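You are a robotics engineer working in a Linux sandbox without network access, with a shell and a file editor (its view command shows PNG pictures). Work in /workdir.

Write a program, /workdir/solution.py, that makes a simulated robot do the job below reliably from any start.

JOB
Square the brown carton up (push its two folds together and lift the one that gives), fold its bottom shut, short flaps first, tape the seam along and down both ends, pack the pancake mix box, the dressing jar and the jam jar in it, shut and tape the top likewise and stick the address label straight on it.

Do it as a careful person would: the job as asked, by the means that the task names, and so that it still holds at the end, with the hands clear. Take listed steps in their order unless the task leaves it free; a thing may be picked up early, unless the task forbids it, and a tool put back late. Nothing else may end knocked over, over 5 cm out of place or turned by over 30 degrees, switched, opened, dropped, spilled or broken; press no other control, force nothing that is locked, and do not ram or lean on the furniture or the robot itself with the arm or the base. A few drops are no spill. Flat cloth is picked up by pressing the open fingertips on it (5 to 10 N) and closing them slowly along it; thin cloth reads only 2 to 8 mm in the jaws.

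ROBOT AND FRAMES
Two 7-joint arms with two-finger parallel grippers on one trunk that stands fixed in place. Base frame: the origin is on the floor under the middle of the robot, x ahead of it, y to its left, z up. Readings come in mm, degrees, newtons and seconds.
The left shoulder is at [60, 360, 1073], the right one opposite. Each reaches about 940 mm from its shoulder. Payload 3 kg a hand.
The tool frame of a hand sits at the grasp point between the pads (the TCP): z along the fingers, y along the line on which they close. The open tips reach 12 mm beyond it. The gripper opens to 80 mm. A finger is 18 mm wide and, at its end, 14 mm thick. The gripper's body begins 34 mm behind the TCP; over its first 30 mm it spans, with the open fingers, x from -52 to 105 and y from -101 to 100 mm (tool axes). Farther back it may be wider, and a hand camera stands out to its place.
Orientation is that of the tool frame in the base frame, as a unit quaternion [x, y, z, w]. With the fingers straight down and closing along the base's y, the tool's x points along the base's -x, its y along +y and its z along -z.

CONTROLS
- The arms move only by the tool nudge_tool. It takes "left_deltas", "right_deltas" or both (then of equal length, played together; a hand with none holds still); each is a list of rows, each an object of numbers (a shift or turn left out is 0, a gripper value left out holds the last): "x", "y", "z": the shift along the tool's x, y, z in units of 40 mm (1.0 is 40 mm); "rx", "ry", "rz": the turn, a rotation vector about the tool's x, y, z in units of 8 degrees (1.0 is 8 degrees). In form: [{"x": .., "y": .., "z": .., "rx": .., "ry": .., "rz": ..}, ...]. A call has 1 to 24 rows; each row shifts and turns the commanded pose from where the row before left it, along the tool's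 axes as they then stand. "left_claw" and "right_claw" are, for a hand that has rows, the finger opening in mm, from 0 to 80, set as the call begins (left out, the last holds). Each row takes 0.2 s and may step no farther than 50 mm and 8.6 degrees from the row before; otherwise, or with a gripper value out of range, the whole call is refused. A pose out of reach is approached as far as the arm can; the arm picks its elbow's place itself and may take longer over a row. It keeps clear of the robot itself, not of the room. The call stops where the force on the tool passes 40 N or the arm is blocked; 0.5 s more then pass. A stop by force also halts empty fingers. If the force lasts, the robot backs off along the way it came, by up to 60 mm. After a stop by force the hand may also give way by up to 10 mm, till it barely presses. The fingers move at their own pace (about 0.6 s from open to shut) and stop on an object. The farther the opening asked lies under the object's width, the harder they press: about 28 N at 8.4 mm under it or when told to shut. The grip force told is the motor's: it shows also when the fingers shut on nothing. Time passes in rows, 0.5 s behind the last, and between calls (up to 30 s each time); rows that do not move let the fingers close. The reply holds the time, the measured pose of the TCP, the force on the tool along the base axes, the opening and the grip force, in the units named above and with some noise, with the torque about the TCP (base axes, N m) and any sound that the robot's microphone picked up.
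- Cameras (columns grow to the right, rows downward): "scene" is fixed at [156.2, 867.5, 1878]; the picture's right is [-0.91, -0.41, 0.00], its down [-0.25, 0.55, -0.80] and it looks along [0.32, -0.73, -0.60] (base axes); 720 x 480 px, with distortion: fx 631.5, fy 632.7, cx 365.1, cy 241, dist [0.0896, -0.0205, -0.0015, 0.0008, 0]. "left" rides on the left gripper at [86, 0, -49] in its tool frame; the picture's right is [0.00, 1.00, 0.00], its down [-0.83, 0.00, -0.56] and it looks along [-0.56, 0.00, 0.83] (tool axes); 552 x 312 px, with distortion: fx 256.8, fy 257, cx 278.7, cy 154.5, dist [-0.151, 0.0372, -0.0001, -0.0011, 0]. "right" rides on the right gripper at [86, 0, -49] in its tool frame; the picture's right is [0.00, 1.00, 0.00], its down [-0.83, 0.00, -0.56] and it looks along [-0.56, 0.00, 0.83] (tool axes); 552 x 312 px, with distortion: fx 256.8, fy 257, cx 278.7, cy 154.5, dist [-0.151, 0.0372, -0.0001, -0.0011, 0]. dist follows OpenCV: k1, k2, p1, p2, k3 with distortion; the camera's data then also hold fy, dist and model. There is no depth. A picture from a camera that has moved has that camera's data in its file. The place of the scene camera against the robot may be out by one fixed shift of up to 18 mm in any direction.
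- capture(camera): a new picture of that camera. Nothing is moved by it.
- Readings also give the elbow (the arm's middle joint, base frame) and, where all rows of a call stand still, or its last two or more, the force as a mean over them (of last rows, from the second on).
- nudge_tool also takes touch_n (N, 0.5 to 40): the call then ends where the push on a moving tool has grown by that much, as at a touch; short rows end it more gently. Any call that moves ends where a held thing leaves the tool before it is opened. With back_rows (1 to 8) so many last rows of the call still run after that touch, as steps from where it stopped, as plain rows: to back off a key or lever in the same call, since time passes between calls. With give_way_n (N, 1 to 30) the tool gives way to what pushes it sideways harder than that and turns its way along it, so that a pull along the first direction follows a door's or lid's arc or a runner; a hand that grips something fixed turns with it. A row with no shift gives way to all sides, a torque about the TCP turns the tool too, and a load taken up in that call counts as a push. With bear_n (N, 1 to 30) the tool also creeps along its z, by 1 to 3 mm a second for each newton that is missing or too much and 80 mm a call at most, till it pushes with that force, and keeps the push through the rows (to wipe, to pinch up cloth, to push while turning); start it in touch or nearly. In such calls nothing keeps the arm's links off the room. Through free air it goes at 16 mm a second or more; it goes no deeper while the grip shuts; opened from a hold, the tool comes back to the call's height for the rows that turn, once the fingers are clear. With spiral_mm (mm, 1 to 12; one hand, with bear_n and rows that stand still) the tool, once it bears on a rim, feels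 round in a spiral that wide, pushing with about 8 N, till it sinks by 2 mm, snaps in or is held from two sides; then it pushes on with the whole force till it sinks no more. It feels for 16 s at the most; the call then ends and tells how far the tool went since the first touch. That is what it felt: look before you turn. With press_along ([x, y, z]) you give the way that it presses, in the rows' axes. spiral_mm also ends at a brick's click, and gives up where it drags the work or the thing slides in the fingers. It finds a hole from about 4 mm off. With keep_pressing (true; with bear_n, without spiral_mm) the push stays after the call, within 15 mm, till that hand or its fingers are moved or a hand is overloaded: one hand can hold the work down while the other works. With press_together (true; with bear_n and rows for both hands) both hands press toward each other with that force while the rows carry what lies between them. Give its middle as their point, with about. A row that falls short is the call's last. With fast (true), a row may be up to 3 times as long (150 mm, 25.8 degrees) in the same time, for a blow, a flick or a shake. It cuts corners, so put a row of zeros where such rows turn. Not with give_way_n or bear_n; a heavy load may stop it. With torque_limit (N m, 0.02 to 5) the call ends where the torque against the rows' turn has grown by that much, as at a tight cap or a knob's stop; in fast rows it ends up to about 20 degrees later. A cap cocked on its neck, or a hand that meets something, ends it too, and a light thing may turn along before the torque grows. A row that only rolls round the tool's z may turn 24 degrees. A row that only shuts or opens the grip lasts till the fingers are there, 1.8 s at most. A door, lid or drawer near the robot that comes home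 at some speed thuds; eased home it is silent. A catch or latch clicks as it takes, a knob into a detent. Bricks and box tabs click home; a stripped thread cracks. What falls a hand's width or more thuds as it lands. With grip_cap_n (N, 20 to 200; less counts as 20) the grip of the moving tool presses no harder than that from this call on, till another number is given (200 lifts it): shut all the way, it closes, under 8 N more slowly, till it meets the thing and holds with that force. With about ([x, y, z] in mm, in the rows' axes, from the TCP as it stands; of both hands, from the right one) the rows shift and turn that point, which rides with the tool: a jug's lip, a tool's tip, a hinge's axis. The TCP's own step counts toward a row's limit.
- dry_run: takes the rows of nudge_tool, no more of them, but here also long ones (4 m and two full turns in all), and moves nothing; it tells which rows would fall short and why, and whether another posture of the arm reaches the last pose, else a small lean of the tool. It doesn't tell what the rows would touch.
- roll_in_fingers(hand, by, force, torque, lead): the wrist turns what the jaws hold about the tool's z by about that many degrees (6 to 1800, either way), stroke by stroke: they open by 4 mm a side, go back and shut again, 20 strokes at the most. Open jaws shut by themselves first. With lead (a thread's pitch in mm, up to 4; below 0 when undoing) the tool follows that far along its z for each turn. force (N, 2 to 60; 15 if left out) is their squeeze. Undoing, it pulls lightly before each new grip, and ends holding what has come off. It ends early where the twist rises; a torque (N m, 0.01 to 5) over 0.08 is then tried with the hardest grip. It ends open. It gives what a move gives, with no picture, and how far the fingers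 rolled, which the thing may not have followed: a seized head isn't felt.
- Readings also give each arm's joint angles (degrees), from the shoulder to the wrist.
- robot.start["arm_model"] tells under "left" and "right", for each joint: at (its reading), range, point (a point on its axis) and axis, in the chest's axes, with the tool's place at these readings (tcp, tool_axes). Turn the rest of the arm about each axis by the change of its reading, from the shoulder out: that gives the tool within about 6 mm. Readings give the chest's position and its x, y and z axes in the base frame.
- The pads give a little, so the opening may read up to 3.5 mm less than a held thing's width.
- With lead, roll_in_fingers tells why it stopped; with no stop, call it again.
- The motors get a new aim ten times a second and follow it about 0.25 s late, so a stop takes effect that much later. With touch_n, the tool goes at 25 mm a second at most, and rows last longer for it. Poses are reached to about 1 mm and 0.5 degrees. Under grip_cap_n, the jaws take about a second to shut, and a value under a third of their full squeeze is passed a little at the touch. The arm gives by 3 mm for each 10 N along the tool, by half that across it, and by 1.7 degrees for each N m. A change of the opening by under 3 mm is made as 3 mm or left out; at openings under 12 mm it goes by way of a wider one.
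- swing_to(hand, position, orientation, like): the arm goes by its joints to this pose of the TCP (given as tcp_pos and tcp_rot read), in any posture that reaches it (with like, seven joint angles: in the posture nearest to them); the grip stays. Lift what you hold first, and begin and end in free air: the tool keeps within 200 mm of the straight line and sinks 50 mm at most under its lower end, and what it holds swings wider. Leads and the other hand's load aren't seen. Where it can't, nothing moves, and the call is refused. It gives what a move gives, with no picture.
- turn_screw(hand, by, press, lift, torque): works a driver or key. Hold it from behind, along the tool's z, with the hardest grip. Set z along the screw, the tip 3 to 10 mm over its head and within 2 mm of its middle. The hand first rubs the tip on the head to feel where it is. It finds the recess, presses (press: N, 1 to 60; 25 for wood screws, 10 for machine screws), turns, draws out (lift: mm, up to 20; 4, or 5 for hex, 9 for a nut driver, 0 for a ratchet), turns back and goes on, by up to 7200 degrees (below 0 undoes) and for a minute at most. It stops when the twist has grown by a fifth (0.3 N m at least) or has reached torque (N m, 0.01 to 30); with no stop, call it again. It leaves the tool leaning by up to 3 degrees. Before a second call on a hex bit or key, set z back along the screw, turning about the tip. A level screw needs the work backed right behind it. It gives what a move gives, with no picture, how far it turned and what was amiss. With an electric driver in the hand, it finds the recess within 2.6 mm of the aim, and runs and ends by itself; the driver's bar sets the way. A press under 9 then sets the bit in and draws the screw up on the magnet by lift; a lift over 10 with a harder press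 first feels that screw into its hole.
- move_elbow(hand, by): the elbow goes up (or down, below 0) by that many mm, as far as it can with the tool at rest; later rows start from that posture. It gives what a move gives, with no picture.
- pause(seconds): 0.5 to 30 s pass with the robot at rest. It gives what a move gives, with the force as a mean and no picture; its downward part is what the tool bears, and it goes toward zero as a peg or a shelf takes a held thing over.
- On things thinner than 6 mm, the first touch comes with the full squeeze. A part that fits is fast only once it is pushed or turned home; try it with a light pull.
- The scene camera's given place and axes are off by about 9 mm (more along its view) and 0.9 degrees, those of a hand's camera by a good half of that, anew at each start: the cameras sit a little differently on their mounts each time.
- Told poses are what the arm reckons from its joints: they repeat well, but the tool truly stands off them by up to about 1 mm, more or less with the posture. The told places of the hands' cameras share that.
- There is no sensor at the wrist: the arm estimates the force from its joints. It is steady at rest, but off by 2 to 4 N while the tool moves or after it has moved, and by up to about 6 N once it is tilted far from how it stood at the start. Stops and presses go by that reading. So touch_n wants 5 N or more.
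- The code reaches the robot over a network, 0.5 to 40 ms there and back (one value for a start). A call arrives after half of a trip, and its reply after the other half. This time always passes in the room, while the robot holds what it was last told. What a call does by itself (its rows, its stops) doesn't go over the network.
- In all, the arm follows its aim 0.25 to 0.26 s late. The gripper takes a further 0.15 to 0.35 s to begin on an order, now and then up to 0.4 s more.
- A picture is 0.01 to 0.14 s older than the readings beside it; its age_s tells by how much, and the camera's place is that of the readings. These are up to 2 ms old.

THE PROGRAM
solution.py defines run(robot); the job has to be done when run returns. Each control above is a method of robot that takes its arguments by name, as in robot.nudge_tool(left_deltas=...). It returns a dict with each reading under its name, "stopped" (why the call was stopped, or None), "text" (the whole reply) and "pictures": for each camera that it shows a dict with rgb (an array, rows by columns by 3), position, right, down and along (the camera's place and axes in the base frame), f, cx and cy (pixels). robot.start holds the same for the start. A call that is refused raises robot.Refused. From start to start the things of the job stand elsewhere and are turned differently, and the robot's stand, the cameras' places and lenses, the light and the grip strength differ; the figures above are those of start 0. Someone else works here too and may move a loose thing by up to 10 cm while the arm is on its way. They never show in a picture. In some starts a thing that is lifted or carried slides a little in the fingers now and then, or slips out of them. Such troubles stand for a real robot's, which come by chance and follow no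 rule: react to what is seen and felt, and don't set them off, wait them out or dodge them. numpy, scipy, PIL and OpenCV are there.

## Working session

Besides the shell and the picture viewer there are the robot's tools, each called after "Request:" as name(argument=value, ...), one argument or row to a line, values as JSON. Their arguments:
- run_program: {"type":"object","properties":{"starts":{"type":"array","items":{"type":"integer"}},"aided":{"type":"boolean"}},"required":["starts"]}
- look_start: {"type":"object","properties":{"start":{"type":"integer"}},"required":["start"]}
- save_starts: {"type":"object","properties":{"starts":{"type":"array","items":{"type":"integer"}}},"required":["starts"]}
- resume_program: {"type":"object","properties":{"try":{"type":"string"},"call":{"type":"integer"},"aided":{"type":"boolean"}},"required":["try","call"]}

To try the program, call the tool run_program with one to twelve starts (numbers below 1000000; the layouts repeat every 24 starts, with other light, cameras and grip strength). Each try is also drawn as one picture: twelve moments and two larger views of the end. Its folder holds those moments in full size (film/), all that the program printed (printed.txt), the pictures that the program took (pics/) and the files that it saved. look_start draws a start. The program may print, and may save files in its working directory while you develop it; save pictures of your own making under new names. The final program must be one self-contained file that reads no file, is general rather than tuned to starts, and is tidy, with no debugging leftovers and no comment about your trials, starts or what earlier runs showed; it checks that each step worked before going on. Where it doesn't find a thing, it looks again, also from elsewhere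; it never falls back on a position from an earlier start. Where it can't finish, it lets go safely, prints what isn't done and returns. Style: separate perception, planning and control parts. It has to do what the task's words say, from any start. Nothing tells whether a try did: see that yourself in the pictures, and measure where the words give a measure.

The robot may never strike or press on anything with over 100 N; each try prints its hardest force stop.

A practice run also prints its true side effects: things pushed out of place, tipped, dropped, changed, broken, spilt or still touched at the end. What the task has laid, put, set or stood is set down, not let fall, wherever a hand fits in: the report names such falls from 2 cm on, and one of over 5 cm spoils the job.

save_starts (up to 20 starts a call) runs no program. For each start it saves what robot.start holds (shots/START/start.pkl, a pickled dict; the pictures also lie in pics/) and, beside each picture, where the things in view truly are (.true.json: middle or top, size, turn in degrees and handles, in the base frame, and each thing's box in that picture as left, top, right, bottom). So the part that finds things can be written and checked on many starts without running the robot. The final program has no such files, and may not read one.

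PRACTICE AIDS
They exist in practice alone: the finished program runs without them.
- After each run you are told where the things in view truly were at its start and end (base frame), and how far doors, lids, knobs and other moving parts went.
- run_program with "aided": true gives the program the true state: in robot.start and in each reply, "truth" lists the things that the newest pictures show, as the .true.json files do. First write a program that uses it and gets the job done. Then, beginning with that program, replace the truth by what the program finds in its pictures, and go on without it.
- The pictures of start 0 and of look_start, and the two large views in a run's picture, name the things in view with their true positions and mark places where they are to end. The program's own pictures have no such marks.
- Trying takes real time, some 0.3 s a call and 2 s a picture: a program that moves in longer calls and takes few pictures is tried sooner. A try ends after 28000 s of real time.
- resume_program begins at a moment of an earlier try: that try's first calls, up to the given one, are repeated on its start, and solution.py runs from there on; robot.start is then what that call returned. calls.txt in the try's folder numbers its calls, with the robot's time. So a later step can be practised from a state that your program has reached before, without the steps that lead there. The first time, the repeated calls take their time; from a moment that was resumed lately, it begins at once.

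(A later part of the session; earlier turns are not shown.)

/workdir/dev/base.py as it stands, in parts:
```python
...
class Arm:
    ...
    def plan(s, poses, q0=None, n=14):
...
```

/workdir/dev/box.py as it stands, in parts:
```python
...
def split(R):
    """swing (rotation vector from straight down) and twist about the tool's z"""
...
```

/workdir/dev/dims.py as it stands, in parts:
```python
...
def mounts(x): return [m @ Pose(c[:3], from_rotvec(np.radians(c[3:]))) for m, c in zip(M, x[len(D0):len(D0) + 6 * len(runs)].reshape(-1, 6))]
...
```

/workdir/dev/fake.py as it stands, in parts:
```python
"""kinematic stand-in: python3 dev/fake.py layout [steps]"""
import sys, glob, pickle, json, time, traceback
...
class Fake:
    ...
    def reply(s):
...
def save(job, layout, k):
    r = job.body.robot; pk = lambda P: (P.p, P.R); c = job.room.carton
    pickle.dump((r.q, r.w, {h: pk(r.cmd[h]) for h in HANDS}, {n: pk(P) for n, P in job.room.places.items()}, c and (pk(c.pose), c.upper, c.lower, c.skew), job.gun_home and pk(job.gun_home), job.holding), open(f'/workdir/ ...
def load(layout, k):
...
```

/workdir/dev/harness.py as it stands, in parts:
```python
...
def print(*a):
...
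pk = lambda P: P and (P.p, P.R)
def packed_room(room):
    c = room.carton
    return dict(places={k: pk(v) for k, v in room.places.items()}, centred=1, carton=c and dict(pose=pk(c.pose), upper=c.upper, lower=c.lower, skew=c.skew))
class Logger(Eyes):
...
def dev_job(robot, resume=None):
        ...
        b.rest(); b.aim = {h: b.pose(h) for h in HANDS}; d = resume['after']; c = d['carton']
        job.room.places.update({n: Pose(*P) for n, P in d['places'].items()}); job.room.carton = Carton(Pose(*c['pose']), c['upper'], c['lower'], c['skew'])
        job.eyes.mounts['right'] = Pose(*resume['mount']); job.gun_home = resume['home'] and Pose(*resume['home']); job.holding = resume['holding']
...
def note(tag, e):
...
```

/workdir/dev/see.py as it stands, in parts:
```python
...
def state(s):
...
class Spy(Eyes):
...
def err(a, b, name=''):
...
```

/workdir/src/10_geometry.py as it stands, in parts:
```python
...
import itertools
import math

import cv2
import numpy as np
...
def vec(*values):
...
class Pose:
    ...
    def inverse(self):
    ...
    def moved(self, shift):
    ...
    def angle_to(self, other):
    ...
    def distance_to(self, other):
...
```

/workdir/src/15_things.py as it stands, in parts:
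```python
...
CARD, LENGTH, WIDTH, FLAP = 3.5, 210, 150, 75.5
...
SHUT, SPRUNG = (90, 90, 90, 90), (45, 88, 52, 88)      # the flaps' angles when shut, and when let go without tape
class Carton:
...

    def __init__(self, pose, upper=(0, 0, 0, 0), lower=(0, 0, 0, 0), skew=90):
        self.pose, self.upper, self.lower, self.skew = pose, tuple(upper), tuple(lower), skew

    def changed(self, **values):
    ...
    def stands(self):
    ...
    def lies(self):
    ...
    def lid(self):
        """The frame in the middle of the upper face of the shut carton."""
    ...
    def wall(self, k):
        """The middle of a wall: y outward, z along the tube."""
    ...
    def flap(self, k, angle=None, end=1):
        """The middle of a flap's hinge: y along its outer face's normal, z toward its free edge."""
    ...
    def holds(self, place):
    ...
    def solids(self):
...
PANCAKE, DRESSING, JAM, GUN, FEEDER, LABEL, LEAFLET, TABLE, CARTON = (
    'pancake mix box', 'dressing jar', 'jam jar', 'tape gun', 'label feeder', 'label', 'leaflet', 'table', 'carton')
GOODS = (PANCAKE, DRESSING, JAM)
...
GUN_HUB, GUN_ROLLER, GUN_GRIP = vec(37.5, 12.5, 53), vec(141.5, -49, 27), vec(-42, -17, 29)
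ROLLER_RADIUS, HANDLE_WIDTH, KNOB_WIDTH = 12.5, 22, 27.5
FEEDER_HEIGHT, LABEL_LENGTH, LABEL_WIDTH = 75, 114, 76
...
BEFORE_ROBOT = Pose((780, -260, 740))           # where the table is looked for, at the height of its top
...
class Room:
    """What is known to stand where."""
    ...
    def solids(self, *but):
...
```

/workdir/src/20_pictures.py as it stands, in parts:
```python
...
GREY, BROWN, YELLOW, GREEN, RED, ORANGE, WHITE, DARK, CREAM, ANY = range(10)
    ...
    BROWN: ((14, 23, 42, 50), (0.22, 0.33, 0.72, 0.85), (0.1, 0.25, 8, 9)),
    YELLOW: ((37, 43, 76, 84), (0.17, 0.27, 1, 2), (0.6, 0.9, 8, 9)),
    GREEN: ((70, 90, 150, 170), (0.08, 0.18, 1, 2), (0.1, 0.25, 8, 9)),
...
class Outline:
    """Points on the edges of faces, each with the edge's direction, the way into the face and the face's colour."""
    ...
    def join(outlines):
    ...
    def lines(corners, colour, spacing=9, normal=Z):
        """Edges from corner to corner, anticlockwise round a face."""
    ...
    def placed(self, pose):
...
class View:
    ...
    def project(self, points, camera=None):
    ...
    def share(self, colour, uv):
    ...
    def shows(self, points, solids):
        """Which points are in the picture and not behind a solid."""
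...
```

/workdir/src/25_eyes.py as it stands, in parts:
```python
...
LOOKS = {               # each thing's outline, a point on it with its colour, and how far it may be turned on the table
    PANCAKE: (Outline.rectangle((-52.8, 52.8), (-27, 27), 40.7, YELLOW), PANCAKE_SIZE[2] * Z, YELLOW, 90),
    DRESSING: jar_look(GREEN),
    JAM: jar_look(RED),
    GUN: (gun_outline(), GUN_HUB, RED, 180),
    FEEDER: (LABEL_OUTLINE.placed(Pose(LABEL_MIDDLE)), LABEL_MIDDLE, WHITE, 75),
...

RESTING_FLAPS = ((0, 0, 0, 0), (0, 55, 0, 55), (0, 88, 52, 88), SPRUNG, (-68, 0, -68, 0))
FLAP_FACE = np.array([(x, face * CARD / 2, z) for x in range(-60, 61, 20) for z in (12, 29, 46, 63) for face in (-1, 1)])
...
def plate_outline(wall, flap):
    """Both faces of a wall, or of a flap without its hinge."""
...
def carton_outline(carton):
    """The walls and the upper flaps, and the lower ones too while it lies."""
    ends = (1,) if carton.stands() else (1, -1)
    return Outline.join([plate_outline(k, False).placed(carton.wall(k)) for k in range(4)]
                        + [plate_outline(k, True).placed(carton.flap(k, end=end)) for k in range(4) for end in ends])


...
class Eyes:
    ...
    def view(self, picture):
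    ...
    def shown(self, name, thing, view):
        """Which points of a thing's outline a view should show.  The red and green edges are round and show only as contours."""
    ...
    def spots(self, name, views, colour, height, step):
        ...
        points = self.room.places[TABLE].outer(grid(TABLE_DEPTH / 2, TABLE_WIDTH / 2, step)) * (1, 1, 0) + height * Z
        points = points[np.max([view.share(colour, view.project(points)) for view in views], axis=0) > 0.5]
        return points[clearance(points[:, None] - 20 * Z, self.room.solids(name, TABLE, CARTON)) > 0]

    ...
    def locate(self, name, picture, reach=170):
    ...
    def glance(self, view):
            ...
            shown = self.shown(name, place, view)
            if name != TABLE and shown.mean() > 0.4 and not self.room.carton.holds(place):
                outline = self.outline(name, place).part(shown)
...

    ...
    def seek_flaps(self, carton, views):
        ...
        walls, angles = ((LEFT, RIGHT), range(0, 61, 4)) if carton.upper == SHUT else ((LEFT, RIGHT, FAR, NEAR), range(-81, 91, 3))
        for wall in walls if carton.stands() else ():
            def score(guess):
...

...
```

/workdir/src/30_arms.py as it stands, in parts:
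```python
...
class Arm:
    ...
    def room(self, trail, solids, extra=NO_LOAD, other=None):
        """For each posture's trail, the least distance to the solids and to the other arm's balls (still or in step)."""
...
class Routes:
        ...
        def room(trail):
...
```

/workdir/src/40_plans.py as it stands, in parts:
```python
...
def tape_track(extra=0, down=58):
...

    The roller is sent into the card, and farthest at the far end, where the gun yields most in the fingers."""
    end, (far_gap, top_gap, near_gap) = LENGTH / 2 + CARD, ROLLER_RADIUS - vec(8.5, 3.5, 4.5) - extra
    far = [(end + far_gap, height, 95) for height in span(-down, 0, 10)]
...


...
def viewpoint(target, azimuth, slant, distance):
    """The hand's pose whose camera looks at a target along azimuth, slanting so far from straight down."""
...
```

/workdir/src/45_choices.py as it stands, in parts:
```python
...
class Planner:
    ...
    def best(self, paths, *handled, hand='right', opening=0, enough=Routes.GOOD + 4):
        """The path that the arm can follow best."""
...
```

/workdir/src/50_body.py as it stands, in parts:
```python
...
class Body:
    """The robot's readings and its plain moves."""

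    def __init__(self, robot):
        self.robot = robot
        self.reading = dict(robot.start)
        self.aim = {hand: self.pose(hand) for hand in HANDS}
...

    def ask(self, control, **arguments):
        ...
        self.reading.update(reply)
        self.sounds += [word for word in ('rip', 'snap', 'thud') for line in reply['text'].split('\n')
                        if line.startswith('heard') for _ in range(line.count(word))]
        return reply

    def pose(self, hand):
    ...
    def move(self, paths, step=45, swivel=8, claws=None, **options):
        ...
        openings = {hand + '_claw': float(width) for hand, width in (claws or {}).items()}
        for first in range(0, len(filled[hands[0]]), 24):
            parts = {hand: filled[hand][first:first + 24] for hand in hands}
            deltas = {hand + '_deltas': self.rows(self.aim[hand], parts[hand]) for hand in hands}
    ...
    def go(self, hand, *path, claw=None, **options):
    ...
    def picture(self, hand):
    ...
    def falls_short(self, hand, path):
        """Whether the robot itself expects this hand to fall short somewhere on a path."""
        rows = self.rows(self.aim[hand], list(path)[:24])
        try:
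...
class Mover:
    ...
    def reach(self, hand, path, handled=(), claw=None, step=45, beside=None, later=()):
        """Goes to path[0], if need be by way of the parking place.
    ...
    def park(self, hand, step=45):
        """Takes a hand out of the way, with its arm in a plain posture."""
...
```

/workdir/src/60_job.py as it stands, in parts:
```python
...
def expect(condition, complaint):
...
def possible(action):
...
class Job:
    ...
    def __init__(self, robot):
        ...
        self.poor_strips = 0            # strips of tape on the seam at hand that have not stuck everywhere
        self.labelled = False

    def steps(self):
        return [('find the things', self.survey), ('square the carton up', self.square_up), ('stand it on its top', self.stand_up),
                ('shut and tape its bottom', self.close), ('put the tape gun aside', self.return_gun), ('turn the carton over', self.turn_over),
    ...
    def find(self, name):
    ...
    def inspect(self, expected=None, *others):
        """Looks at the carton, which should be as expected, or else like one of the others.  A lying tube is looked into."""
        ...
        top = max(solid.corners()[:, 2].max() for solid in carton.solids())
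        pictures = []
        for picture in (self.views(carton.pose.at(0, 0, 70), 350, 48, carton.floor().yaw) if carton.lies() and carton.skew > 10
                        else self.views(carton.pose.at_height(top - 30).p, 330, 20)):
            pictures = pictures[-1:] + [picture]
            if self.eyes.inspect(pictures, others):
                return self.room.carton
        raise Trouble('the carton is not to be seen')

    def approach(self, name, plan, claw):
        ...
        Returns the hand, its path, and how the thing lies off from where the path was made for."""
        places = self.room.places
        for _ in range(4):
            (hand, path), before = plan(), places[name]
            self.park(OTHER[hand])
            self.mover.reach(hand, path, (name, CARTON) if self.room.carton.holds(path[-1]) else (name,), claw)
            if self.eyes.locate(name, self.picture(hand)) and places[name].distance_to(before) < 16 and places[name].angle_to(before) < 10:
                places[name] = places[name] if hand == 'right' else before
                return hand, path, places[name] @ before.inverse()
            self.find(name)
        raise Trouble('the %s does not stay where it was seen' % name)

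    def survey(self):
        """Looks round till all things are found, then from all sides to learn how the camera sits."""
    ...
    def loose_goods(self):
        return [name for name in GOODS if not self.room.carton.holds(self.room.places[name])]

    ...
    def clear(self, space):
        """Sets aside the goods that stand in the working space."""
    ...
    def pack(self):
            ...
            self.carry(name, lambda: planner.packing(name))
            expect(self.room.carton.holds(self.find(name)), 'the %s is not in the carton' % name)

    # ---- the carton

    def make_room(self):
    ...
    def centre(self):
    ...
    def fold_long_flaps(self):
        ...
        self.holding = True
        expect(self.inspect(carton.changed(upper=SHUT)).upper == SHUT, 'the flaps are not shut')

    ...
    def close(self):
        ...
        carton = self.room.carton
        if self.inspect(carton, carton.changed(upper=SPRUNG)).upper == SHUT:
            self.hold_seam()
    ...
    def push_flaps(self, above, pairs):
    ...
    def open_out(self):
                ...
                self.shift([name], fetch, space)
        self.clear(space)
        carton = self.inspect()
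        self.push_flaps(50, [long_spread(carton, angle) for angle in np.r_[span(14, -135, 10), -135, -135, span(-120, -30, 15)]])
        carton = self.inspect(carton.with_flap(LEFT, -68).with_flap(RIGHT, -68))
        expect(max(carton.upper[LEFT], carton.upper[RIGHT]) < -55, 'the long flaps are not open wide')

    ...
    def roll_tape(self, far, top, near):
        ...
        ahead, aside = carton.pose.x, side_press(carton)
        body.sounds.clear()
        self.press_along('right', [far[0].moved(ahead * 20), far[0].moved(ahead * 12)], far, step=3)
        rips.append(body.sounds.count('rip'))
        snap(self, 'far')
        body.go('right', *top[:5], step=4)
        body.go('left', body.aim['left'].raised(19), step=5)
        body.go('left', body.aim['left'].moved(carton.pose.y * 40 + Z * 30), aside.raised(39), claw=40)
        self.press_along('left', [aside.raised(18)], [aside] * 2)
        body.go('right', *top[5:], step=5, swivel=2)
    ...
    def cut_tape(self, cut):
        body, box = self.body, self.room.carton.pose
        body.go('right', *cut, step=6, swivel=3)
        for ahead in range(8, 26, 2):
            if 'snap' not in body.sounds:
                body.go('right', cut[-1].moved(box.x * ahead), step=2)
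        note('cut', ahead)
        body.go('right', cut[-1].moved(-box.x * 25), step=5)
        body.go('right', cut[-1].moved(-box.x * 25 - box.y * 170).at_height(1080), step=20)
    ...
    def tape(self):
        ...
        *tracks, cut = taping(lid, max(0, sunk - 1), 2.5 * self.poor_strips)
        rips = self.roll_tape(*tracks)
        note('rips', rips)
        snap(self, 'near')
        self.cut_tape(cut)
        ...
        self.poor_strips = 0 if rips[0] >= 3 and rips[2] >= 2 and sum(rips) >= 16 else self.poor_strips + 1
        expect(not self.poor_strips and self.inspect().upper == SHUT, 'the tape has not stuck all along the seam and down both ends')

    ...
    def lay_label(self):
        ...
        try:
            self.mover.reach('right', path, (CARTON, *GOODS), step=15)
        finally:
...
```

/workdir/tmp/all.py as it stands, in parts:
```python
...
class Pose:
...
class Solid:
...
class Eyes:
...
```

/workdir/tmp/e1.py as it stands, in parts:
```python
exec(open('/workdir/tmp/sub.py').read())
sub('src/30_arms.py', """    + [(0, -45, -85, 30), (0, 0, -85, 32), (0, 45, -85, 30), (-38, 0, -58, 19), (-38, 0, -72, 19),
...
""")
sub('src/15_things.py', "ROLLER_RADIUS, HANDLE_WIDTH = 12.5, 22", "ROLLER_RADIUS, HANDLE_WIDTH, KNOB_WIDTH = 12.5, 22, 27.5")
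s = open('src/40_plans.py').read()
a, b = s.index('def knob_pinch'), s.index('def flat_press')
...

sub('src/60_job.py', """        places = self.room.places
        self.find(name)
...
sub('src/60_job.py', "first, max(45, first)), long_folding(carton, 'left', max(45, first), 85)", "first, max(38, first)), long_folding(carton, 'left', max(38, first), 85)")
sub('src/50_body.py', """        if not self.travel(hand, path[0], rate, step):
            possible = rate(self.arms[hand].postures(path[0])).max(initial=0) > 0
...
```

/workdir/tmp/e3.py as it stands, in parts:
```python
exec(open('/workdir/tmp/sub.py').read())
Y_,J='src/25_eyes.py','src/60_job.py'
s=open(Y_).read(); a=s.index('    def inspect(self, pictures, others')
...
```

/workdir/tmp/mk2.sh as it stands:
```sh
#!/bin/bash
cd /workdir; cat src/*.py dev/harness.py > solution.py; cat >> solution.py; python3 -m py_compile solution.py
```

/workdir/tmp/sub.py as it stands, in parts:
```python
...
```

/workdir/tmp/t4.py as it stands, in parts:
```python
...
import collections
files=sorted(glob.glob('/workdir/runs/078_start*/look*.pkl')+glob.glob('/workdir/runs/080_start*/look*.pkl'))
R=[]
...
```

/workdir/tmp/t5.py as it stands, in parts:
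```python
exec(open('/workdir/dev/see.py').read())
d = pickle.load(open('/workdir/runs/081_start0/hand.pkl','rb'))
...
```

View /workdir/tmp/m.png

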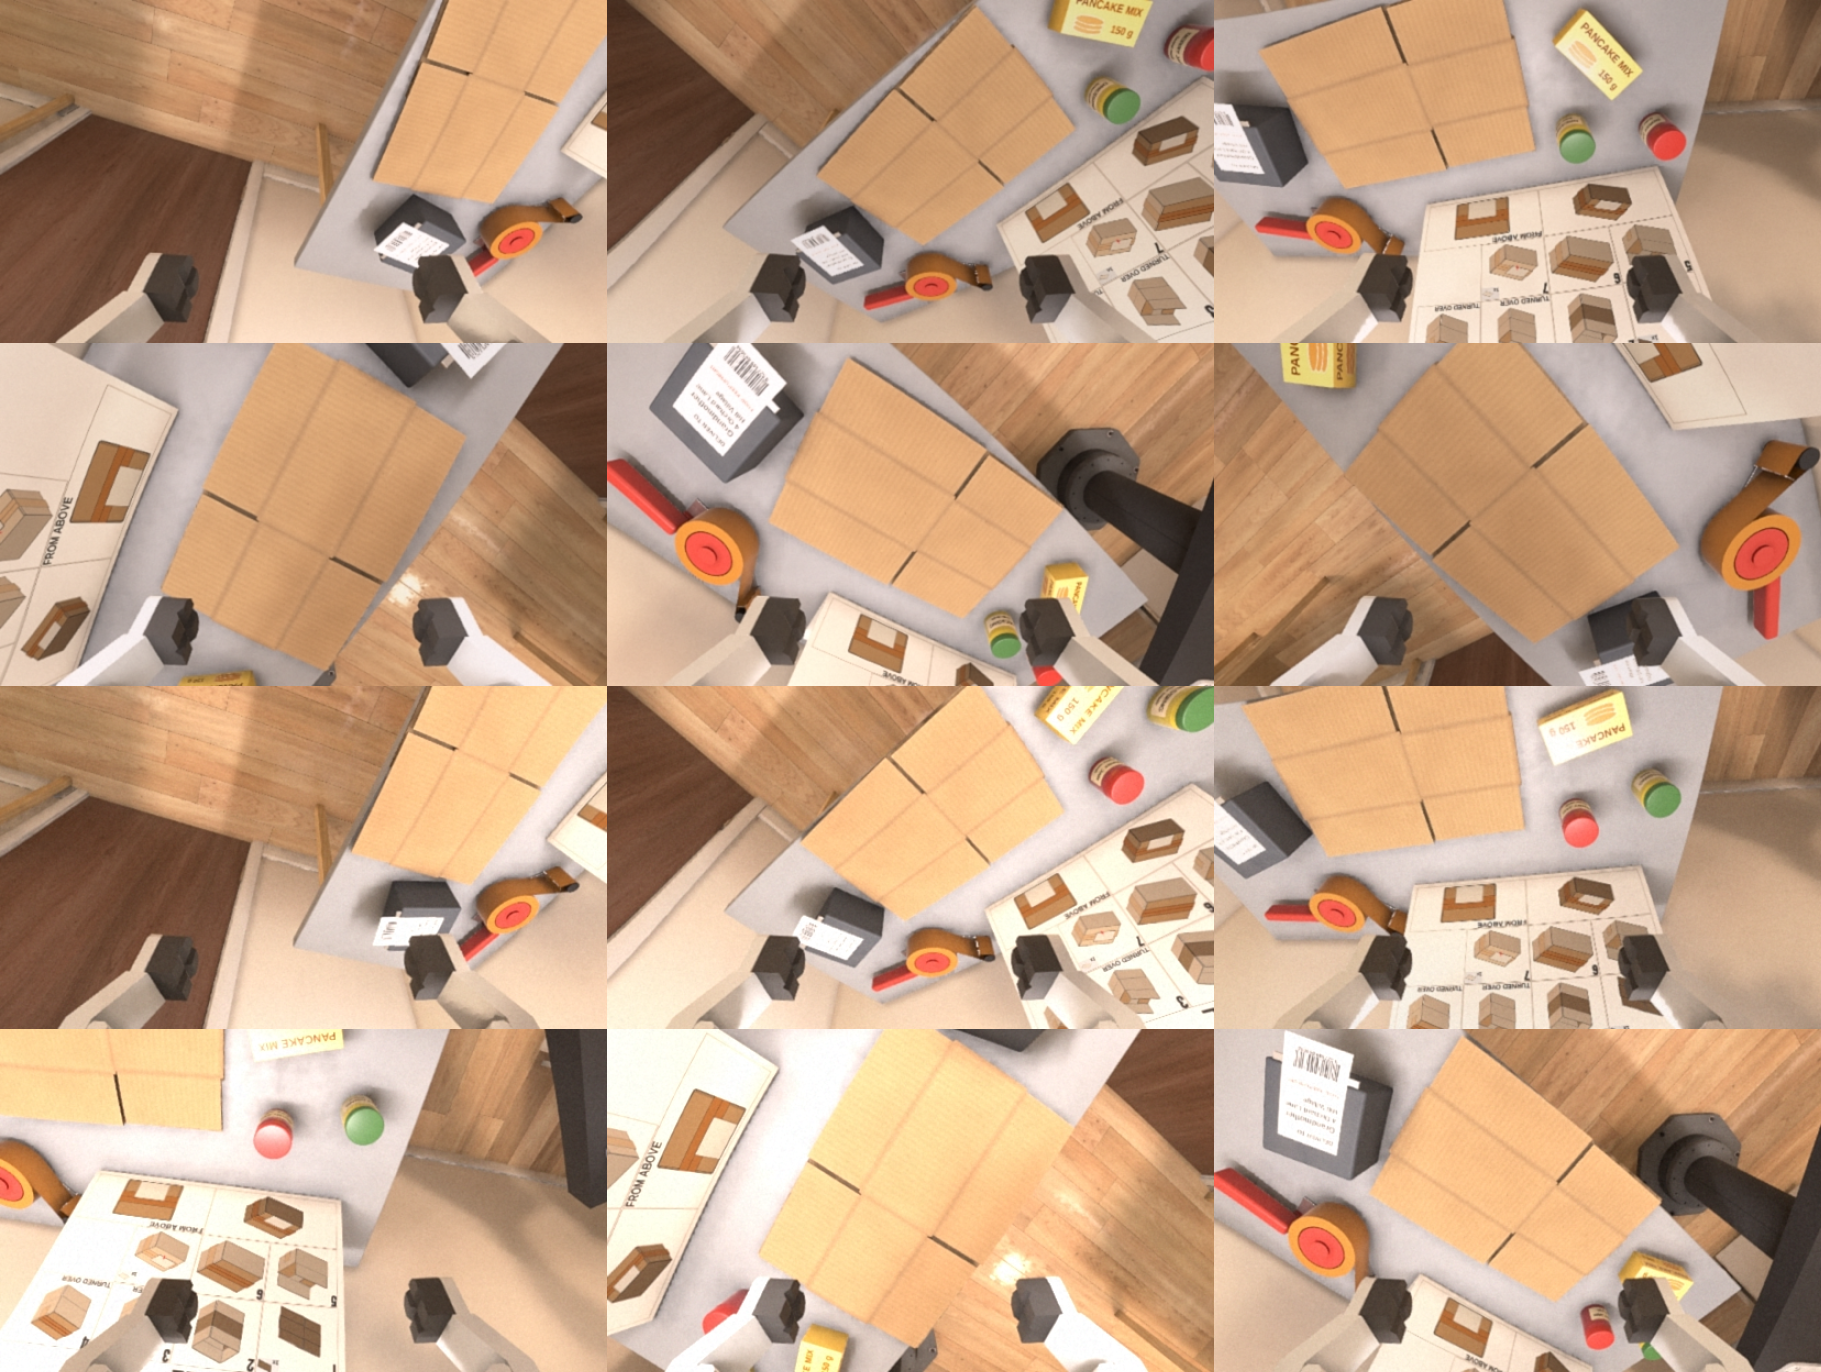

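```bash
cd /workdir && cat > tmp/e2.py <<'E'
exec(open('/workdir/tmp/sub.py').read())
sub('src/15_things.py', """lower=(0, 0, 0, 0), skew=90):
        self.pose, self.upper, self.lower, self.skew = pose, tuple(upper), tuple(lower), skew
""", """lower=(0, 0, 0, 0), skew=90, taped=False):
        self.pose, self.upper, self.lower, self.skew, self.taped = pose, tuple(upper), tuple(lower), skew, taped
""")
sub('src/15_things.py', "ROLLER_RADIUS, HANDLE_WIDTH, KNOB_WIDTH = 12.5, 22, 27.5", "ROLLER_RADIUS, HANDLE_WIDTH, KNOB_WIDTH, TAPE_WIDTH = 12.5, 22, 27.5, 48")
sub('src/25_eyes.py', '''    """The walls and the upper flaps, and the lower ones too while it lies."""
    ends = (1,) if carton.stands() else (1, -1)
    return Outline.join([plate_outline(k, False).placed(carton.wall(k)) for k in range(4)]
                        + [plate_outline(k, True).placed(carton.flap(k, end=end)) for k in range(4) for end in ends])
''', '''    """The walls and the upper flaps, and the lower ones too while it lies.  Of taped flaps the tape shows best."""
    ends = [end for end in (1, -1) if not (carton.taped if end > 0 else carton.stands())]
    return Outline.join([plate_outline(k, False).placed(carton.wall(k)) for k in range(4)]
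                        + [plate_outline(k, True).placed(carton.flap(k, end=end)) for k in range(4) for end in ends]
                        + [TAPE_OUTLINE.placed(carton.lid())] * carton.taped)
''')
sub('src/25_eyes.py', """RESTING_FLAPS =""", """TAPE_OUTLINE = Outline.join([Outline.lines([(-side * LENGTH / 2, -side * TAPE_WIDTH / 2, 0.3), (side * LENGTH / 2, -side * TAPE_WIDTH / 2, 0.3)], ORANGE)
                             for side in (-1, 1)])
RESTING_FLAPS =""")
sub('src/25_eyes.py', "for wall in walls if carton.stands() else ():", "for wall in walls if carton.stands() and not carton.taped else ():")
sub('src/25_eyes.py', """        points = points[np.max([view.share(colour, view.project(points)) for view in views], axis=0) > 0.5]
""", """        alike = self.room.solids(name, CARTON, *(other for other in LOOKS if LOOKS[other][2] != colour))

        def coloured(view):
            behind = points + (points - view.camera.p) * (height - BEFORE_ROBOT.p[2]) / (view.camera.p[2] - height)
            return view.share(colour, view.project(points)) * view.shows(behind, alike)
        points = points[np.max([coloured(view) for view in views], axis=0) > 0.5]
""")
sub('src/25_eyes.py', "if name != TABLE and shown.mean()", "if name not in (TABLE, LEAFLET) and shown.mean()")
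sub('src/20_pictures.py', "YELLOW: ((37, 43, 76, 84), (0.17, 0.27, 1, 2)", "YELLOW: ((39, 46, 76, 84), (0.09, 0.18, 1, 2)")

sub('src/50_body.py', """        self.sounds += [word for word in ('rip', 'snap', 'thud') for line in reply['text'].split('\\n')
                        if line.startswith('heard') for _ in range(line.count(word))]
""", """        self.sounds += [word for line in re.findall('^heard.*', reply['text'], re.MULTILINE) for word in re.findall('rip|snap', line)]
""")
sub('src/10_geometry.py', "import math\n", "import math\nimport re\n")
sub('src/50_body.py', """len(filled[hands[0]]), 24):
            parts = {hand: filled[hand][first:first + 24] for hand in hands}""", """len(filled[hands[0]]), self.ROWS):
            parts = {hand: filled[hand][first:first + self.ROWS] for hand in hands}""")
sub('src/50_body.py', "list(path)[:24]", "list(path)[:self.ROWS]")
sub('src/50_body.py', '''plain moves."""

''', '''plain moves."""

    ROWS = 24           # in one call

''')
sub('src/60_job.py', """        places = self.room.places
        for _ in range(4):
            (hand, path), before = plan(), places[name]
""", """        places, hidden = self.room.places, False
        for _ in range(4):
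            (hand, path), before = plan(), places[name]
""")
sub('src/60_job.py', """            if self.eyes.locate(name, self.picture(hand)) and places[name].distance_to(before) < 16 and places[name].angle_to(before) < 10:
                places[name] = places[name] if hand == 'right' else before
                return hand, path, places[name] @ before.inverse()
            self.find(name)
""", """            seen = self.eyes.locate(name, self.picture(hand))
            if (seen or hidden) and places[name].distance_to(before) < 16 and places[name].angle_to(before) < 10:
                places[name] = places[name] if hand == 'right' else before
                return hand, path, places[name] @ before.inverse()
            hidden = self.find(name).distance_to(before) < 5 and not seen
""")
sub('src/60_job.py', """        pictures = []
        self.park('left')

        def look(*where):
            if possible(lambda: self.mover.reach('right', [viewpoint(*where)])):
                pictures.append(self.picture())
""", """        pictures, again = [], next(self.surveys)
        self.room.places.clear()
        self.park('left')

        def look(target, azimuth, slant, distance):
            if possible(lambda: self.mover.reach('right', [viewpoint(target, azimuth + 14 * again, slant - 8 * again, distance)])):
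                pictures.append(self.picture())
""")
sub('src/60_job.py', "        self.labelled = False\n\n", "        self.labelled = False\n        self.surveys = itertools.count()\n\n")
sub('src/60_job.py', "return [name for name in GOODS if not self.room.carton.holds(self.room.places[name])]", "return [name for name in GOODS if name in self.room.places and not self.room.carton.holds(self.room.places[name])]")
sub('src/60_job.py', """'the %s is not in the carton' % name)
""", """'the %s is not in the carton' % name)
        for name in GOODS:
            del self.room.places[name]
""")
sub('src/60_job.py', "self.mover.reach('right', path, (CARTON, *GOODS), step=15)", "self.mover.reach('right', path, (CARTON,), step=15)")
sub('src/60_job.py', """        self.clear(space)
        carton = self.inspect()
        self.push_flaps(50,""", """        self.clear(space)
        self.inspect()
        self.centre()
        carton = self.room.carton
        self.push_flaps(50,""")
sub('src/60_job.py', "self.inspect(carton.changed(upper=SHUT)).upper == SHUT", "self.inspect(carton.changed(upper=SHUT, skew=np.clip(carton.skew, 87.8, 92.2))).upper == SHUT")
sub('src/60_job.py', "if self.inspect(carton, carton.changed(upper=SPRUNG)).upper == SHUT:", "if self.inspect(carton, carton.changed(upper=SPRUNG, taped=False)).upper == SHUT:")
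sub('src/60_job.py', """        body.go('right', *cut, step=6, swivel=3)
        for ahead in range(8, 26, 2):
            if 'snap' not in body.sounds:
                body.go('right', cut[-1].moved(box.x * ahead), step=2)
        note('cut', ahead)
""", """        body.sounds.clear()
        body.go('right', *cut, step=6, swivel=3)
        for ahead in range(8, 26, 2):
            if 'snap' in body.sounds:
                break
            body.go('right', cut[-1].moved(box.x * ahead), step=2)
        note('cut', (ahead, body.sounds))
""")
sub('src/60_job.py', """        rips = self.roll_tape(*tracks)
""", """        rips = self.roll_tape(*tracks)
        carton = self.room.carton = self.room.carton.changed(taped=True)
""")
sub('src/60_job.py', "expect(not self.poor_strips and self.inspect().upper == SHUT,", "expect(not self.poor_strips and self.inspect(carton, carton.changed(upper=SPRUNG, taped=False)).taped,")
sub('src/40_plans.py', "vec(8.5, 3.5, 4.5)", "vec(8.5, 5, 4.5)")
sub('dev/harness.py', "lower=c.lower, skew=c.skew))", "lower=c.lower, skew=c.skew, taped=c.taped))")
sub('dev/harness.py', "c['lower'], c['skew'])", "c['lower'], c['skew'], c.get('taped', False))")
sub('dev/see.py', "c['lower'], c['skew'])", "c['lower'], c['skew'], c.get('taped', False))")
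sub('dev/fake.py', "(pk(c.pose), c.upper, c.lower, c.skew)", "(pk(c.pose), c.upper, c.lower, c.skew, c.taped)")
E
python3 tmp/e2.py; grep -h "heard" -r runs/077_start22/*.txt runs/076_start22/*.txt | head -5 | cut -c1-150
cat > tmp/t6.py <<'E'
exec(open('/workdir/dev/see.py').read())
runs=sorted(glob.glob('/workdir/runs/07[48]_start*')+glob.glob('/workdir/runs/08[01]_start*'))[int(sys.argv[1])::2]
for run in runs:
    ds=[d for d in map(look, sorted(glob.glob(run + '/look*.pkl'))[:4]) if d['kind'] in ('calibrate','survey')]
    if not ds: continue
    d=([d for d in ds if d['kind']=='calibrate'] or ds)[-1]
    T={}
    for f in sorted(glob.glob(run + '/look*.pkl'))[:3][::-1]: T.update(pickle.load(open(f,'rb'))['truth'])
    import json
    for f in glob.glob('/workdir/shots/%d/pics/*true.json'%(int(run.split('start')[1])%24)):
        j=json.load(open(f))
        for t in j if isinstance(j,list) else j['things']: T.setdefault(t['name'],t)
    e=Spy(Room())
    for n in range(3,len(d['views'])+1):
        e.log=[]; ok=e.survey(d['views'][:n])
        if ok: break
    out=[]
    for name,P in e.room.places.items():
        t=T.get({GUN:'red tape gun'}.get(name,name))
        if t: out.append('%s %.0f'%(name[:4],np.linalg.norm(P.p[:2]-t['centre'][:2])))
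    print(run[-11:],n,ok,*e.log,'|',*out,'tab',e.room.places[TABLE].p[:2].round())
E
export OMP_NUM_THREADS=1; python3 tmp/t6.py 0 > tmp/a.txt & python3 tmp/t6.py 1 > tmp/b.txt; wait; cat tmp/a.txt tmp/b.txt
```

```text
/074_start0 3 True leaf 83/96 labe 84/84 tape 171/172 panc 71/75 dres 31/31 jam  29/29 cart 784/877 | leaf 2 labe 2 panc 1 dres 3 jam  3 tab [ 784. -332.]
074_start15 3 True leaf 66/97 labe 75/84 tape 149/172 panc 55/72 dres 23/30 jam  21/30 cart 582/783 | leaf 10 labe 6 tape 12 panc 10 dres 9 jam  12 tab [ 792. -344.]
074_start20 3 True leaf 79/101 labe 48/84 tape 117/163 panc 48/72 dres 23/31 jam  23/29 cart 544/765 | leaf 23 labe 6 panc 9 dres 9 jam  10 tab [ 792. -332.]
/074_start3 3 True leaf 79/104 labe 77/84 tape 170/175 panc 56/72 dres 22/31 jam  30/30 cart 569/757 | leaf 1 labe 6 panc 0 dres 4 jam  2 tab [ 792. -344.]
/078_start0 3 True leaf 81/96 labe 84/84 tape 172/172 panc 72/75 dres 32/32 jam  29/29 cart 760/880 | leaf 2 labe 1 panc 1 dres 2 jam  2 tab [ 784. -332.]
078_start10 3 True leaf 93/104 labe 43/82 tape 166/178 panc 71/72 dres 26/30 jam  30/30 cart 682/814 | leaf 3 tape 6 panc 3 dres 3 jam  2 tab [ 792. -332.]
078_start15 3 True leaf 64/97 labe 75/84 tape 140/172 panc 54/72 dres 23/30 jam  22/30 cart 539/783 | leaf 10 labe 6 tape 13 panc 10 dres 8 jam  12 tab [ 792. -344.]
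/078_start2 3 True leaf 92/104 labe 49/84 tape 145/196 panc 71/72 dres 32/32 jam  32/32 cart 628/765 | leaf 3 labe 5 panc 4 dres 5 jam  3 tab [ 780. -332.]
/078_start3 3 True leaf 80/104 labe 77/84 tape 171/175 panc 62/72 dres 24/31 jam  30/30 cart 572/762 | leaf 1 labe 6 panc 1 dres 4 jam  3 tab [ 792. -344.]
/078_start7 3 True leaf 86/101 labe 84/84 tape 172/172 panc 66/72 dres 31/33 jam  30/30 cart 656/786 | leaf 4 labe 5 panc 5 dres 2 jam  4 tab [ 792. -332.]
/081_start4 3 True leaf 66/79 labe 82/94 tape 234/241 panc 36/36 dres 24/33 jam  21/30 cart 702/889 | labe 11 tape 11 panc 5 dres 5 jam  4 tab [ 802. -159.]
074_start11 3 True leaf 81/101 labe 54/84 tape 146/172 panc 60/72 dres 22/30 jam  23/29 cart 590/803 | leaf 2 panc 7 dres 1 jam  2 tab [ 792. -332.]
074_start18 3 True leaf 81/100 labe 52/84 tape 136/160 panc 53/72 dres 21/30 jam  20/30 cart 494/771 | leaf 4 labe 3 panc 3 dres 1 jam  1 tab [ 792. -332.]
074_start22 3 True leaf 65/105 labe 67/84 tape 141/172 panc 57/72 dres 23/30 jam  25/30 cart 595/807 | leaf 5 panc 6 dres 3 jam  3 tab [ 792. -332.]
/074_start7 3 True leaf 86/101 labe 84/84 tape 171/172 panc 66/72 dres 26/33 jam  26/30 cart 638/786 | leaf 4 labe 5 panc 5 dres 2 jam  4 tab [ 792. -332.]
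/078_start1 3 True leaf 90/104 labe 82/84 tape 173/191 panc 69/76 dres 30/30 jam  34/35 cart 568/723 | leaf 6 labe 6 panc 4 dres 7 jam  6 tab [ 780. -332.]
078_start12 3 True leaf 70/102 labe 61/84 tape 123/169 panc 60/72 dres 29/30 jam  31/31 cart 488/763 | labe 13 panc 15 dres 27 jam  20 tab [ 792. -344.]
078_start18 3 True leaf 78/101 labe 49/84 tape 140/167 panc 39/72 dres 22/30 jam  21/30 cart 505/770 | leaf 4 labe 3 panc 4 dres 1 jam  2 tab [ 792. -332.]
078_start20 3 True leaf 66/103 labe 53/84 tape 120/159 panc 48/72 dres 25/31 jam  23/29 cart 534/791 | leaf 11 labe 6 panc 9 dres 9 jam  9 tab [ 792. -332.]
/078_start5 3 True leaf 94/96 labe 84/84 tape 156/164 panc 72/72 dres 30/33 jam  29/29 cart 609/751 | leaf 4 labe 4 panc 4 dres 4 jam  7 tab [ 780. -332.]
/078_start9 3 True leaf 88/101 labe 84/84 tape 168/172 panc 47/85 dres 27/28 jam  30/30 cart 664/787 | leaf 9 labe 7 panc 8 dres 10 jam  10 tab [ 780. -332.]
081_start13 3 True leaf 71/77 labe 80/103 tape 203/237 panc 52/58 dres 31/31 jam  25/43 cart 685/895 | leaf 10 labe 5 tape 10 panc 3 dres 4 jam  657 tab [ 805. -184.]
/081_start6 3 True leaf 63/80 labe 70/106 tape 196/249 panc 27/57 dres 16/20 jam  25/31 cart 643/849 | leaf 6 panc 6 dres 7 jam  7 tab [ 802. -159.]
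```

```bash
cd /workdir && cat > tmp/t7.py <<'E'
exec(open('/workdir/dev/see.py').read())
d=look('/workdir/runs/081_start13/look001.pkl'); e=Spy(Room()); e.survey(d['views'][:3]); print(e.room.places[JAM].p); del e.room.places[JAM]
views=[e.view(p) for p in d['views'][:3]]
print(e.spots(JAM,views,RED,805,8)[:,:2].round().tolist())
d=look('/workdir/runs/078_start12/look001.pkl'); print(d['kind'],len(d['views']))
for n in range(1,20):
    d=look('/workdir/runs/078_start12/look%03d.pkl'%n); print(d['kind'],len(d['views']),end='; ')
    if n>7: break
E
python3 tmp/t7.py
```

```text
[1034.2 -294.4  740. ]
[[500.0, 9.0], [494.0, 37.0], [489.0, 43.0], [483.0, 48.0], [506.0, 37.0], [500.0, 43.0], [494.0, 48.0], [489.0, 54.0], [483.0, 60.0], [511.0, 43.0], [506.0, 48.0], [500.0, 54.0], [494.0, 60.0], [489.0, 65.0], [483.0, 71.0], [517.0, 48.0], [511.0, 54.0], [506.0, 60.0], [500.0, 65.0], [494.0, 71.0], [489.0, 77.0], [483.0, 82.0], [477.0, 88.0], [517.0, 60.0], [511.0, 65.0], [506.0, 71.0], [500.0, 77.0], [494.0, 82.0], [489.0, 88.0], [483.0, 94.0], [523.0, 65.0], [517.0, 71.0], [511.0, 77.0], [506.0, 82.0], [500.0, 88.0], [494.0, 94.0], [489.0, 99.0], [523.0, 77.0], [517.0, 82.0], [511.0, 88.0], [506.0, 94.0], [500.0, 99.0], [494.0, 105.0], [523.0, 88.0], [517.0, 94.0], [511.0, 99.0], [506.0, 105.0], [517.0, 105.0], [1049.0, -336.0], [1043.0, -331.0], [1083.0, -359.0], [1032.0, -308.0], [1026.0, -302.0], [1009.0, -274.0]]
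survey 3
survey 3; survey 3; survey 3; survey 3; survey 3; survey 3; survey 0; survey 0; 
```

```bash
cd /workdir && cat > tmp/e3.py <<'E'
exec(open('/workdir/tmp/sub.py').read())
sub('src/25_eyes.py', "alike = self.room.solids(name, CARTON, *(other for other in LOOKS if LOOKS[other][2] != colour))",
    "alike = [Solid(solid.pose, 2 * solid.half + 30)\n                 for solid in self.room.solids(name, CARTON, *(other for other in LOOKS if LOOKS[other][2] != colour))]")
E
python3 tmp/e3.py; python3 tmp/t7.py | cut -c1-100 | head -1
cat > tmp/t8.py <<'E'
exec(open('/workdir/dev/see.py').read())
# taped looks and pancake looks
import re
for run in sorted(glob.glob('/workdir/runs/078_start*')+glob.glob('/workdir/runs/074_start22'))[int(sys.argv[1])::2]:
    taped=False; e=Spy(Room())
    for f in sorted(glob.glob(run+'/look*.pkl')):
        d=pickle.load(open(f,'rb'))
        if d['kind']=='snap' and d['name']=='near': taped=True
        if d['kind']=='inspect' and d['prior']['carton']['lower']==SHUT and max(d['prior']['carton']['upper'])<20: taped=False
        if d['kind']=='inspect' and taped or d['kind']=='locate' and d['name']==PANCAKE:
            d=look(f); e.room=state(d['prior']); e.mounts['right']=Pose(*d['mount']); e.log=[]; tr=state(d['after'])
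            if d['kind']=='locate':
                ok=e.locate(PANCAKE,d['views'][0]); print(run[-6:],f[-7:-4],'' if ok else 'MISS',*e.log,err(e.room.places[PANCAKE],tr.places[PANCAKE],PANCAKE)); continue
            c=e.room.carton=e.room.carton.changed(taped=True,upper=SHUT)
            ok=e.inspect(d['views'],[c.changed(upper=SPRUNG,taped=False)] if c.stands() else []); c=e.room.carton
            F=[t for n,t in d['truth'].items() if n.endswith('flap') and 'pivot' in t]; H=np.array([c.flap(k,end=x).p for k in range(4) for x in (1,-1)])
            dd=np.mean([H[np.linalg.norm(H-t['pivot'],axis=1).argmin()]-t['pivot'] for t in F],axis=0)
            print(run[-6:],f[-7:-4],len(d['views']),'' if ok else 'MISS',*e.log,c.taped,c.stands(),dd,err(c,tr.carton)[:18])
E
export OMP_NUM_THREADS=1; python3 tmp/t8.py 0 > tmp/a.txt 2>&1 & python3 tmp/t8.py 1 > tmp/b.txt 2>&1; wait; cat tmp/a.txt tmp/b.txt | grep -v panc; cat tmp/a.txt tmp/b.txt | grep panc | awk '{printf "%s ", $0} END {print ""}' | sed 's/panc //g; s/start//g; s/  */ /g' | cut -c1-3000
```

```text
[501.1  87.7 740. ]
tart22 029 1  cart 119/139 True True [-1.8  2.3 -0.4] (0.0 -0.9 0.6) fla
tart22 030 2  cart 243/288 True True [-1.2  2.4 -0.4] (-0.4 -0.1 -0.3) f
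tart22 076 1  cart 127/143 True True [-0.8  1.8 -0.2] (0.7 2.1 0.2) flap
tart22 077 2  cart 257/294 True True [ 0.3  1.7 -0.2] (1.5 -0.2 -0.2) fl
tart22 082 1  cart 109/143 True True [-1.   2.1 -0.2] (-0.8 0.4 -0.4) fl
tart22 083 2  cart 234/293 True True [ 0.6  2.1 -0.2] (2.4 -0.3 -0.1) fl
start1 025 1  cart 118/142 True True [ 1.6  0.9 -0.4] (0.0 0.1 -0.2) fla
start1 032 1  cart 120/125 True True [ 0.9  1.1 -0.4] (1.3 3.4 1.6) flap
start1 033 2  cart 242/267 True True [ 1.5  1.1 -0.4] (0.3 -0.1 -0.1) fl
start1 038 1  cart 113/119 True True [ 1.5  0.9 -0.4] (0.3 -0.4 -0.1) fl
start1 039 2  cart 243/267 True True [ 1.8  1.  -0.4] (-0.2 -0.1 -0.1) f
start1 040 1  cart 140/162 True False [0.4 0.8 0.1] (-0.0 -1.2 -0.1) f
start1 079 1  cart 111/139 True True [ 4.5  0.9 -0.2] (8.6 3.2 0.1) flap
start1 080 2  cart 231/286 True True [ 3.8  1.1 -0.2] (5.0 -0.5 0.1) fla
start1 082 1  cart 110/142 True True [ 1.   1.1 -0.2] (2.3 -0.5 0.1) fla
start1 083 2  cart 241/289 True True [ 0.3  1.5 -0.2] (1.3 -0.3 0.1) fla
start1 084 1  cart 74/77 True True [ 0.9  1.3 -0.2] (3.6 2.8 -2.0) fla
start1 085 2  cart 179/199 True True [ 3.4  1.4 -0.2] (-0.0 -0.4 -0.0) f
tart20 023 1  cart 119/141 True True [ 1.1  1.1 -0.4] (2.7 -1.3 0.7) fla
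tart20 024 2  cart 238/291 True True [ 0.8  1.2 -0.4] (0.5 -0.2 -0.4) fl
tart20 029 1  cart 123/142 True True [ 0.8  0.9 -0.4] (0.6 -0.6 -0.4) fl
tart20 030 2  cart 246/292 True True [ 0.5  1.3 -0.4] (0.3 -0.1 -0.4) fl
tart20 031 1  cart 131/173 True False [-1.1  1.9  0. ] (-0.0 0.3 0.1) fla
start0 027 1  cart 130/141 True True [-0.2 -0.3 -0.4] (1.4 -2.1 0.7) fla
start0 028 2  cart 254/291 True True [ 0.  -0.2 -0.4] (-0.7 -0.1 -0.1) f
start0 036 1  cart 126/143 True True [ 0.1  0.  -0.4] (-0.6 0.1 -0.1) fl
start0 037 2  cart 245/291 True True [ 0.3  0.  -0.4] (-0.4 -0.2 0.0) fl
start0 038 1  cart 127/162 True False [-0.8  0.1  0. ] (-0.0 0.3 0.1) fla
tart10 033 1  cart 128/143 True True [ 0.3  0.2 -0.4] (1.3 -0.5 1.3) fla
tart10 034 2  cart 249/291 True True [ 1.1  0.2 -0.4] (-0.3 -0.2 -0.2) f
tart10 039 1  cart 128/142 True True [ 0.5 -0.3 -0.4] (-0.9 -0.7 -0.1) f
tart10 040 2  cart 246/291 True True [ 0.7 -0.2 -0.4] (-1.0 -0.2 -0.4) f
tart10 041 1  cart 138/180 True False [ 0.5 -2.2  0. ] (0.0 0.0 0.0) flap
tart10 087 1  cart 135/142 True True [ 0.8 -0.2 -0.2] (3.0 4.3 0.8) flap
tart10 088 2  cart 273/306 True True [ 0.9  0.  -0.2] (-0.3 -0.3 -0.1) f
tart10 093 1  cart 127/141 True True [ 0.9 -0.  -0.2] (-0.3 -0.3 -0.2) f
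tart10 094 2  cart 262/289 True True [ 1.   0.  -0.2] (-0.4 -0.2 0.1) fl
tart10 098 1  cart 121/143 True True [ 0.1  0.  -0.2] (-3.8 -0.1 -0.1) f
tart10 099 2  cart 243/293 True True [ 0.8  0.1 -0.2] (-0.2 -0.2 -0.0) f
tart15 025 1  cart 133/141 True True [ 1.4 -1.8 -0.4] (1.3 0.2 1.6) flap
tart15 026 2  cart 257/288 True True [ 1.7 -1.7 -0.4] (0.1 -0.0 -0.3) fl
tart15 043 1  cart 128/140 True True [ 1.1 -1.7 -0.4] (-0.5 -0.1 -0.4) f
tart15 044 2  cart 250/288 True True [ 1.9 -1.6 -0.4] (0.3 -0.0 -0.4) fl
tart15 045 1  cart 120/152 True False [ 0.7 -1.   0. ] (-0.0 0.1 0.2) fla
tart15 094 1  cart 129/139 True True [ 1.4 -1.9 -0.2] (1.0 4.3 0.2) flap
tart15 095 2  cart 268/288 True True [ 1.3 -1.9 -0.2] (-0.2 -0.1 0.1) fl
tart15 100 1  cart 126/140 True True [ 1.3 -1.7 -0.2] (-0.2 0.1 0.0) fla
tart15 101 2  cart 265/289 True True [ 1.2 -1.6 -0.2] (-0.1 -0.1 0.1) fl
tart15 105 1  cart 111/140 True True [ 0.6 -1.9 -0.2] (-2.4 -0.6 -0.2) f
tart15 106 2  cart 225/289 True True [ 0.6 -2.  -0.2] (-0.3 0.1 -0.0) fl
start2 026 1  cart 128/141 True True [-0.7  0.5 -0.4] (2.2 -1.3 1.0) fla
start2 027 2  cart 254/290 True True [-0.4  0.6 -0.4] (0.0 -0.1 -0.4) fl
start2 032 1  cart 128/141 True True [-1.1  0.3 -0.4] (-0.6 -0.4 -0.3) f
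start2 033 2  cart 242/290 True True [-0.5  0.3 -0.4] (0.2 -0.1 -0.3) fl
start2 034 1  cart 125/165 True False [-1.8 -0.4  0. ] (0.0 0.3 0.2) flap
start2 072 1  cart 120/141 True True [-0.4 -0.1 -0.2] (0.8 5.5 0.6) flap
start2 073 2  cart 262/291 True True [-0.4  0.  -0.2] (-0.2 -0.1 0.1) fl
start2 078 1  cart 132/141 True True [-0.8 -0.3 -0.2] (-0.6 -0.5 0.0) fl
start2 079 2  cart 269/290 True True [-0.8 -0.2 -0.2] (-0.3 -0.1 0.0) fl
start7 028 1  cart 102/127 True True [ 1.9  0.7 -0.4] (1.6 1.1 1.1) flap
start7 029 2  cart 215/273 True True [ 1.9  0.9 -0.4] (-0.1 -0.1 -0.2) f
start7 034 1  cart 107/141 True True [ 1.3  0.7 -0.4] (-0.8 -0.3 -0.2) f
start7 035 2  cart 218/289 True True [ 1.4  0.8 -0.4] (-0.3 -0.2 -0.1) f
start7 036 1  cart 123/154 True False [1.1 2.  0. ] (0.0 0.0 0.0) flap
tart22 002 36/36 (0.0 0.0 0.0) tart22 003 36/36 (-0.0 0.0 0.0) tart22 040 36/36 (0.0 -0.0 0.0) tart22 041 36/36 (0.0 0.0 -0.0) tart22 042 36/36 (0.0 -1.5 0.1) 1 002 34/36 (-0.1 0.3 -0.1) 1 003 36/36 (-0.0 0.0 -0.0) 1 045 36/36 (0.0 0.0 0.0) 1 046 20/36 (-6.0 -6.2 -0.0) 1 047 36/36 (0.0 0.0 -0.0) 1 048 36/36 (-0.0 -0.0 0.0) 1 049 33/36 (0.0 0.0 0.0) 1 050 30/36 (1.1 0.0 0.3) tart18 004 32/36 (-0.0 0.1 -0.0) tart18 005 36/36 (0.0 0.0 -0.0) tart20 002 32/36 (0.1 0.0 -0.1) tart20 003 26/36 (-0.9 -0.0 -0.0) tart20 035 36/36 (0.0 0.0 -0.0) tart20 036 35/36 (-0.1 0.1 -0.0) tart20 040 36/36 (0.0 0.0 0.0) tart20 041 24/36 (-0.0 0.0 0.0) tart20 042 23/36 (-2.4 2.0 -0.5) tart20 043 30/30 (-0.0 -0.0 0.0) 5 002 29/36 (-0.0 0.2 0.0) 5 003 36/36 (-0.0 0.0 0.0) 9 004 29/36 (0.1 0.0 0.2) 9 005 36/36 (-0.0 0.0 -0.0) 0 004 32/36 (0.2 0.1 -0.0) 0 005 36/36 (-0.1 -0.0 -0.0) 0 006 36/36 (-0.0 0.0 0.1) 0 007 34/36 (0.0 0.0 -0.0) 0 008 36/36 (-0.2 -0.1 -0.1) 0 043 36/36 (0.0 0.0 -0.0) 0 044 35/36 (-0.0 0.0 0.0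) 0 045 29/36 (0.4 0.0 0.3) tart10 002 36/36 (-0.0 0.0 -0.0) tart10 003 28/36 (-0.2 0.3 -0.5) tart10 048 36/36 (-0.0 -0.0 -0.0) tart10 049 26/36 (-0.0 0.3 -0.3) tart10 053 36/36 (-0.0 -0.0 -0.0) tart10 054 22/36 (-0.0 0.0 0.0) tart10 055 30/36 (0.4 -0.0 0.3) tart15 002 35/36 (0.0 0.1 0.0) tart15 003 36/36 (0.0 0.0 -0.0) tart15 053 36/36 (0.0 0.0 -0.0) tart15 054 36/36 (0.0 0.0 -0.0) tart15 055 21/36 (0.8 -2.3 0.0) 2 036 36/36 (0.0 0.0 -0.0) 2 037 24/36 (-0.2 0.0 -0.0) 2 041 36/36 (0.0 -0.0 -0.0) 2 042 36/36 (0.0 0.0 -0.0) 2 043 21/36 (0.0 0.0 -0.2) 3 002 34/36 (0.1 0.2 0.0) 3 003 36/36 (0.0 0.0 0.0) 7 002 30/36 (0.1 -0.0 0.2) 7 003 36/36 (0.0 -0.0 0.0) 7 043 32/36 (0.0 0.0 -0.0) 7 044 34/36 (0.0 0.0 -0.0) 7 045 MISS 13/36 (0.0 0.0 0.0) 7 046 29/36 (-0.0 2.6 -0.1) 
```

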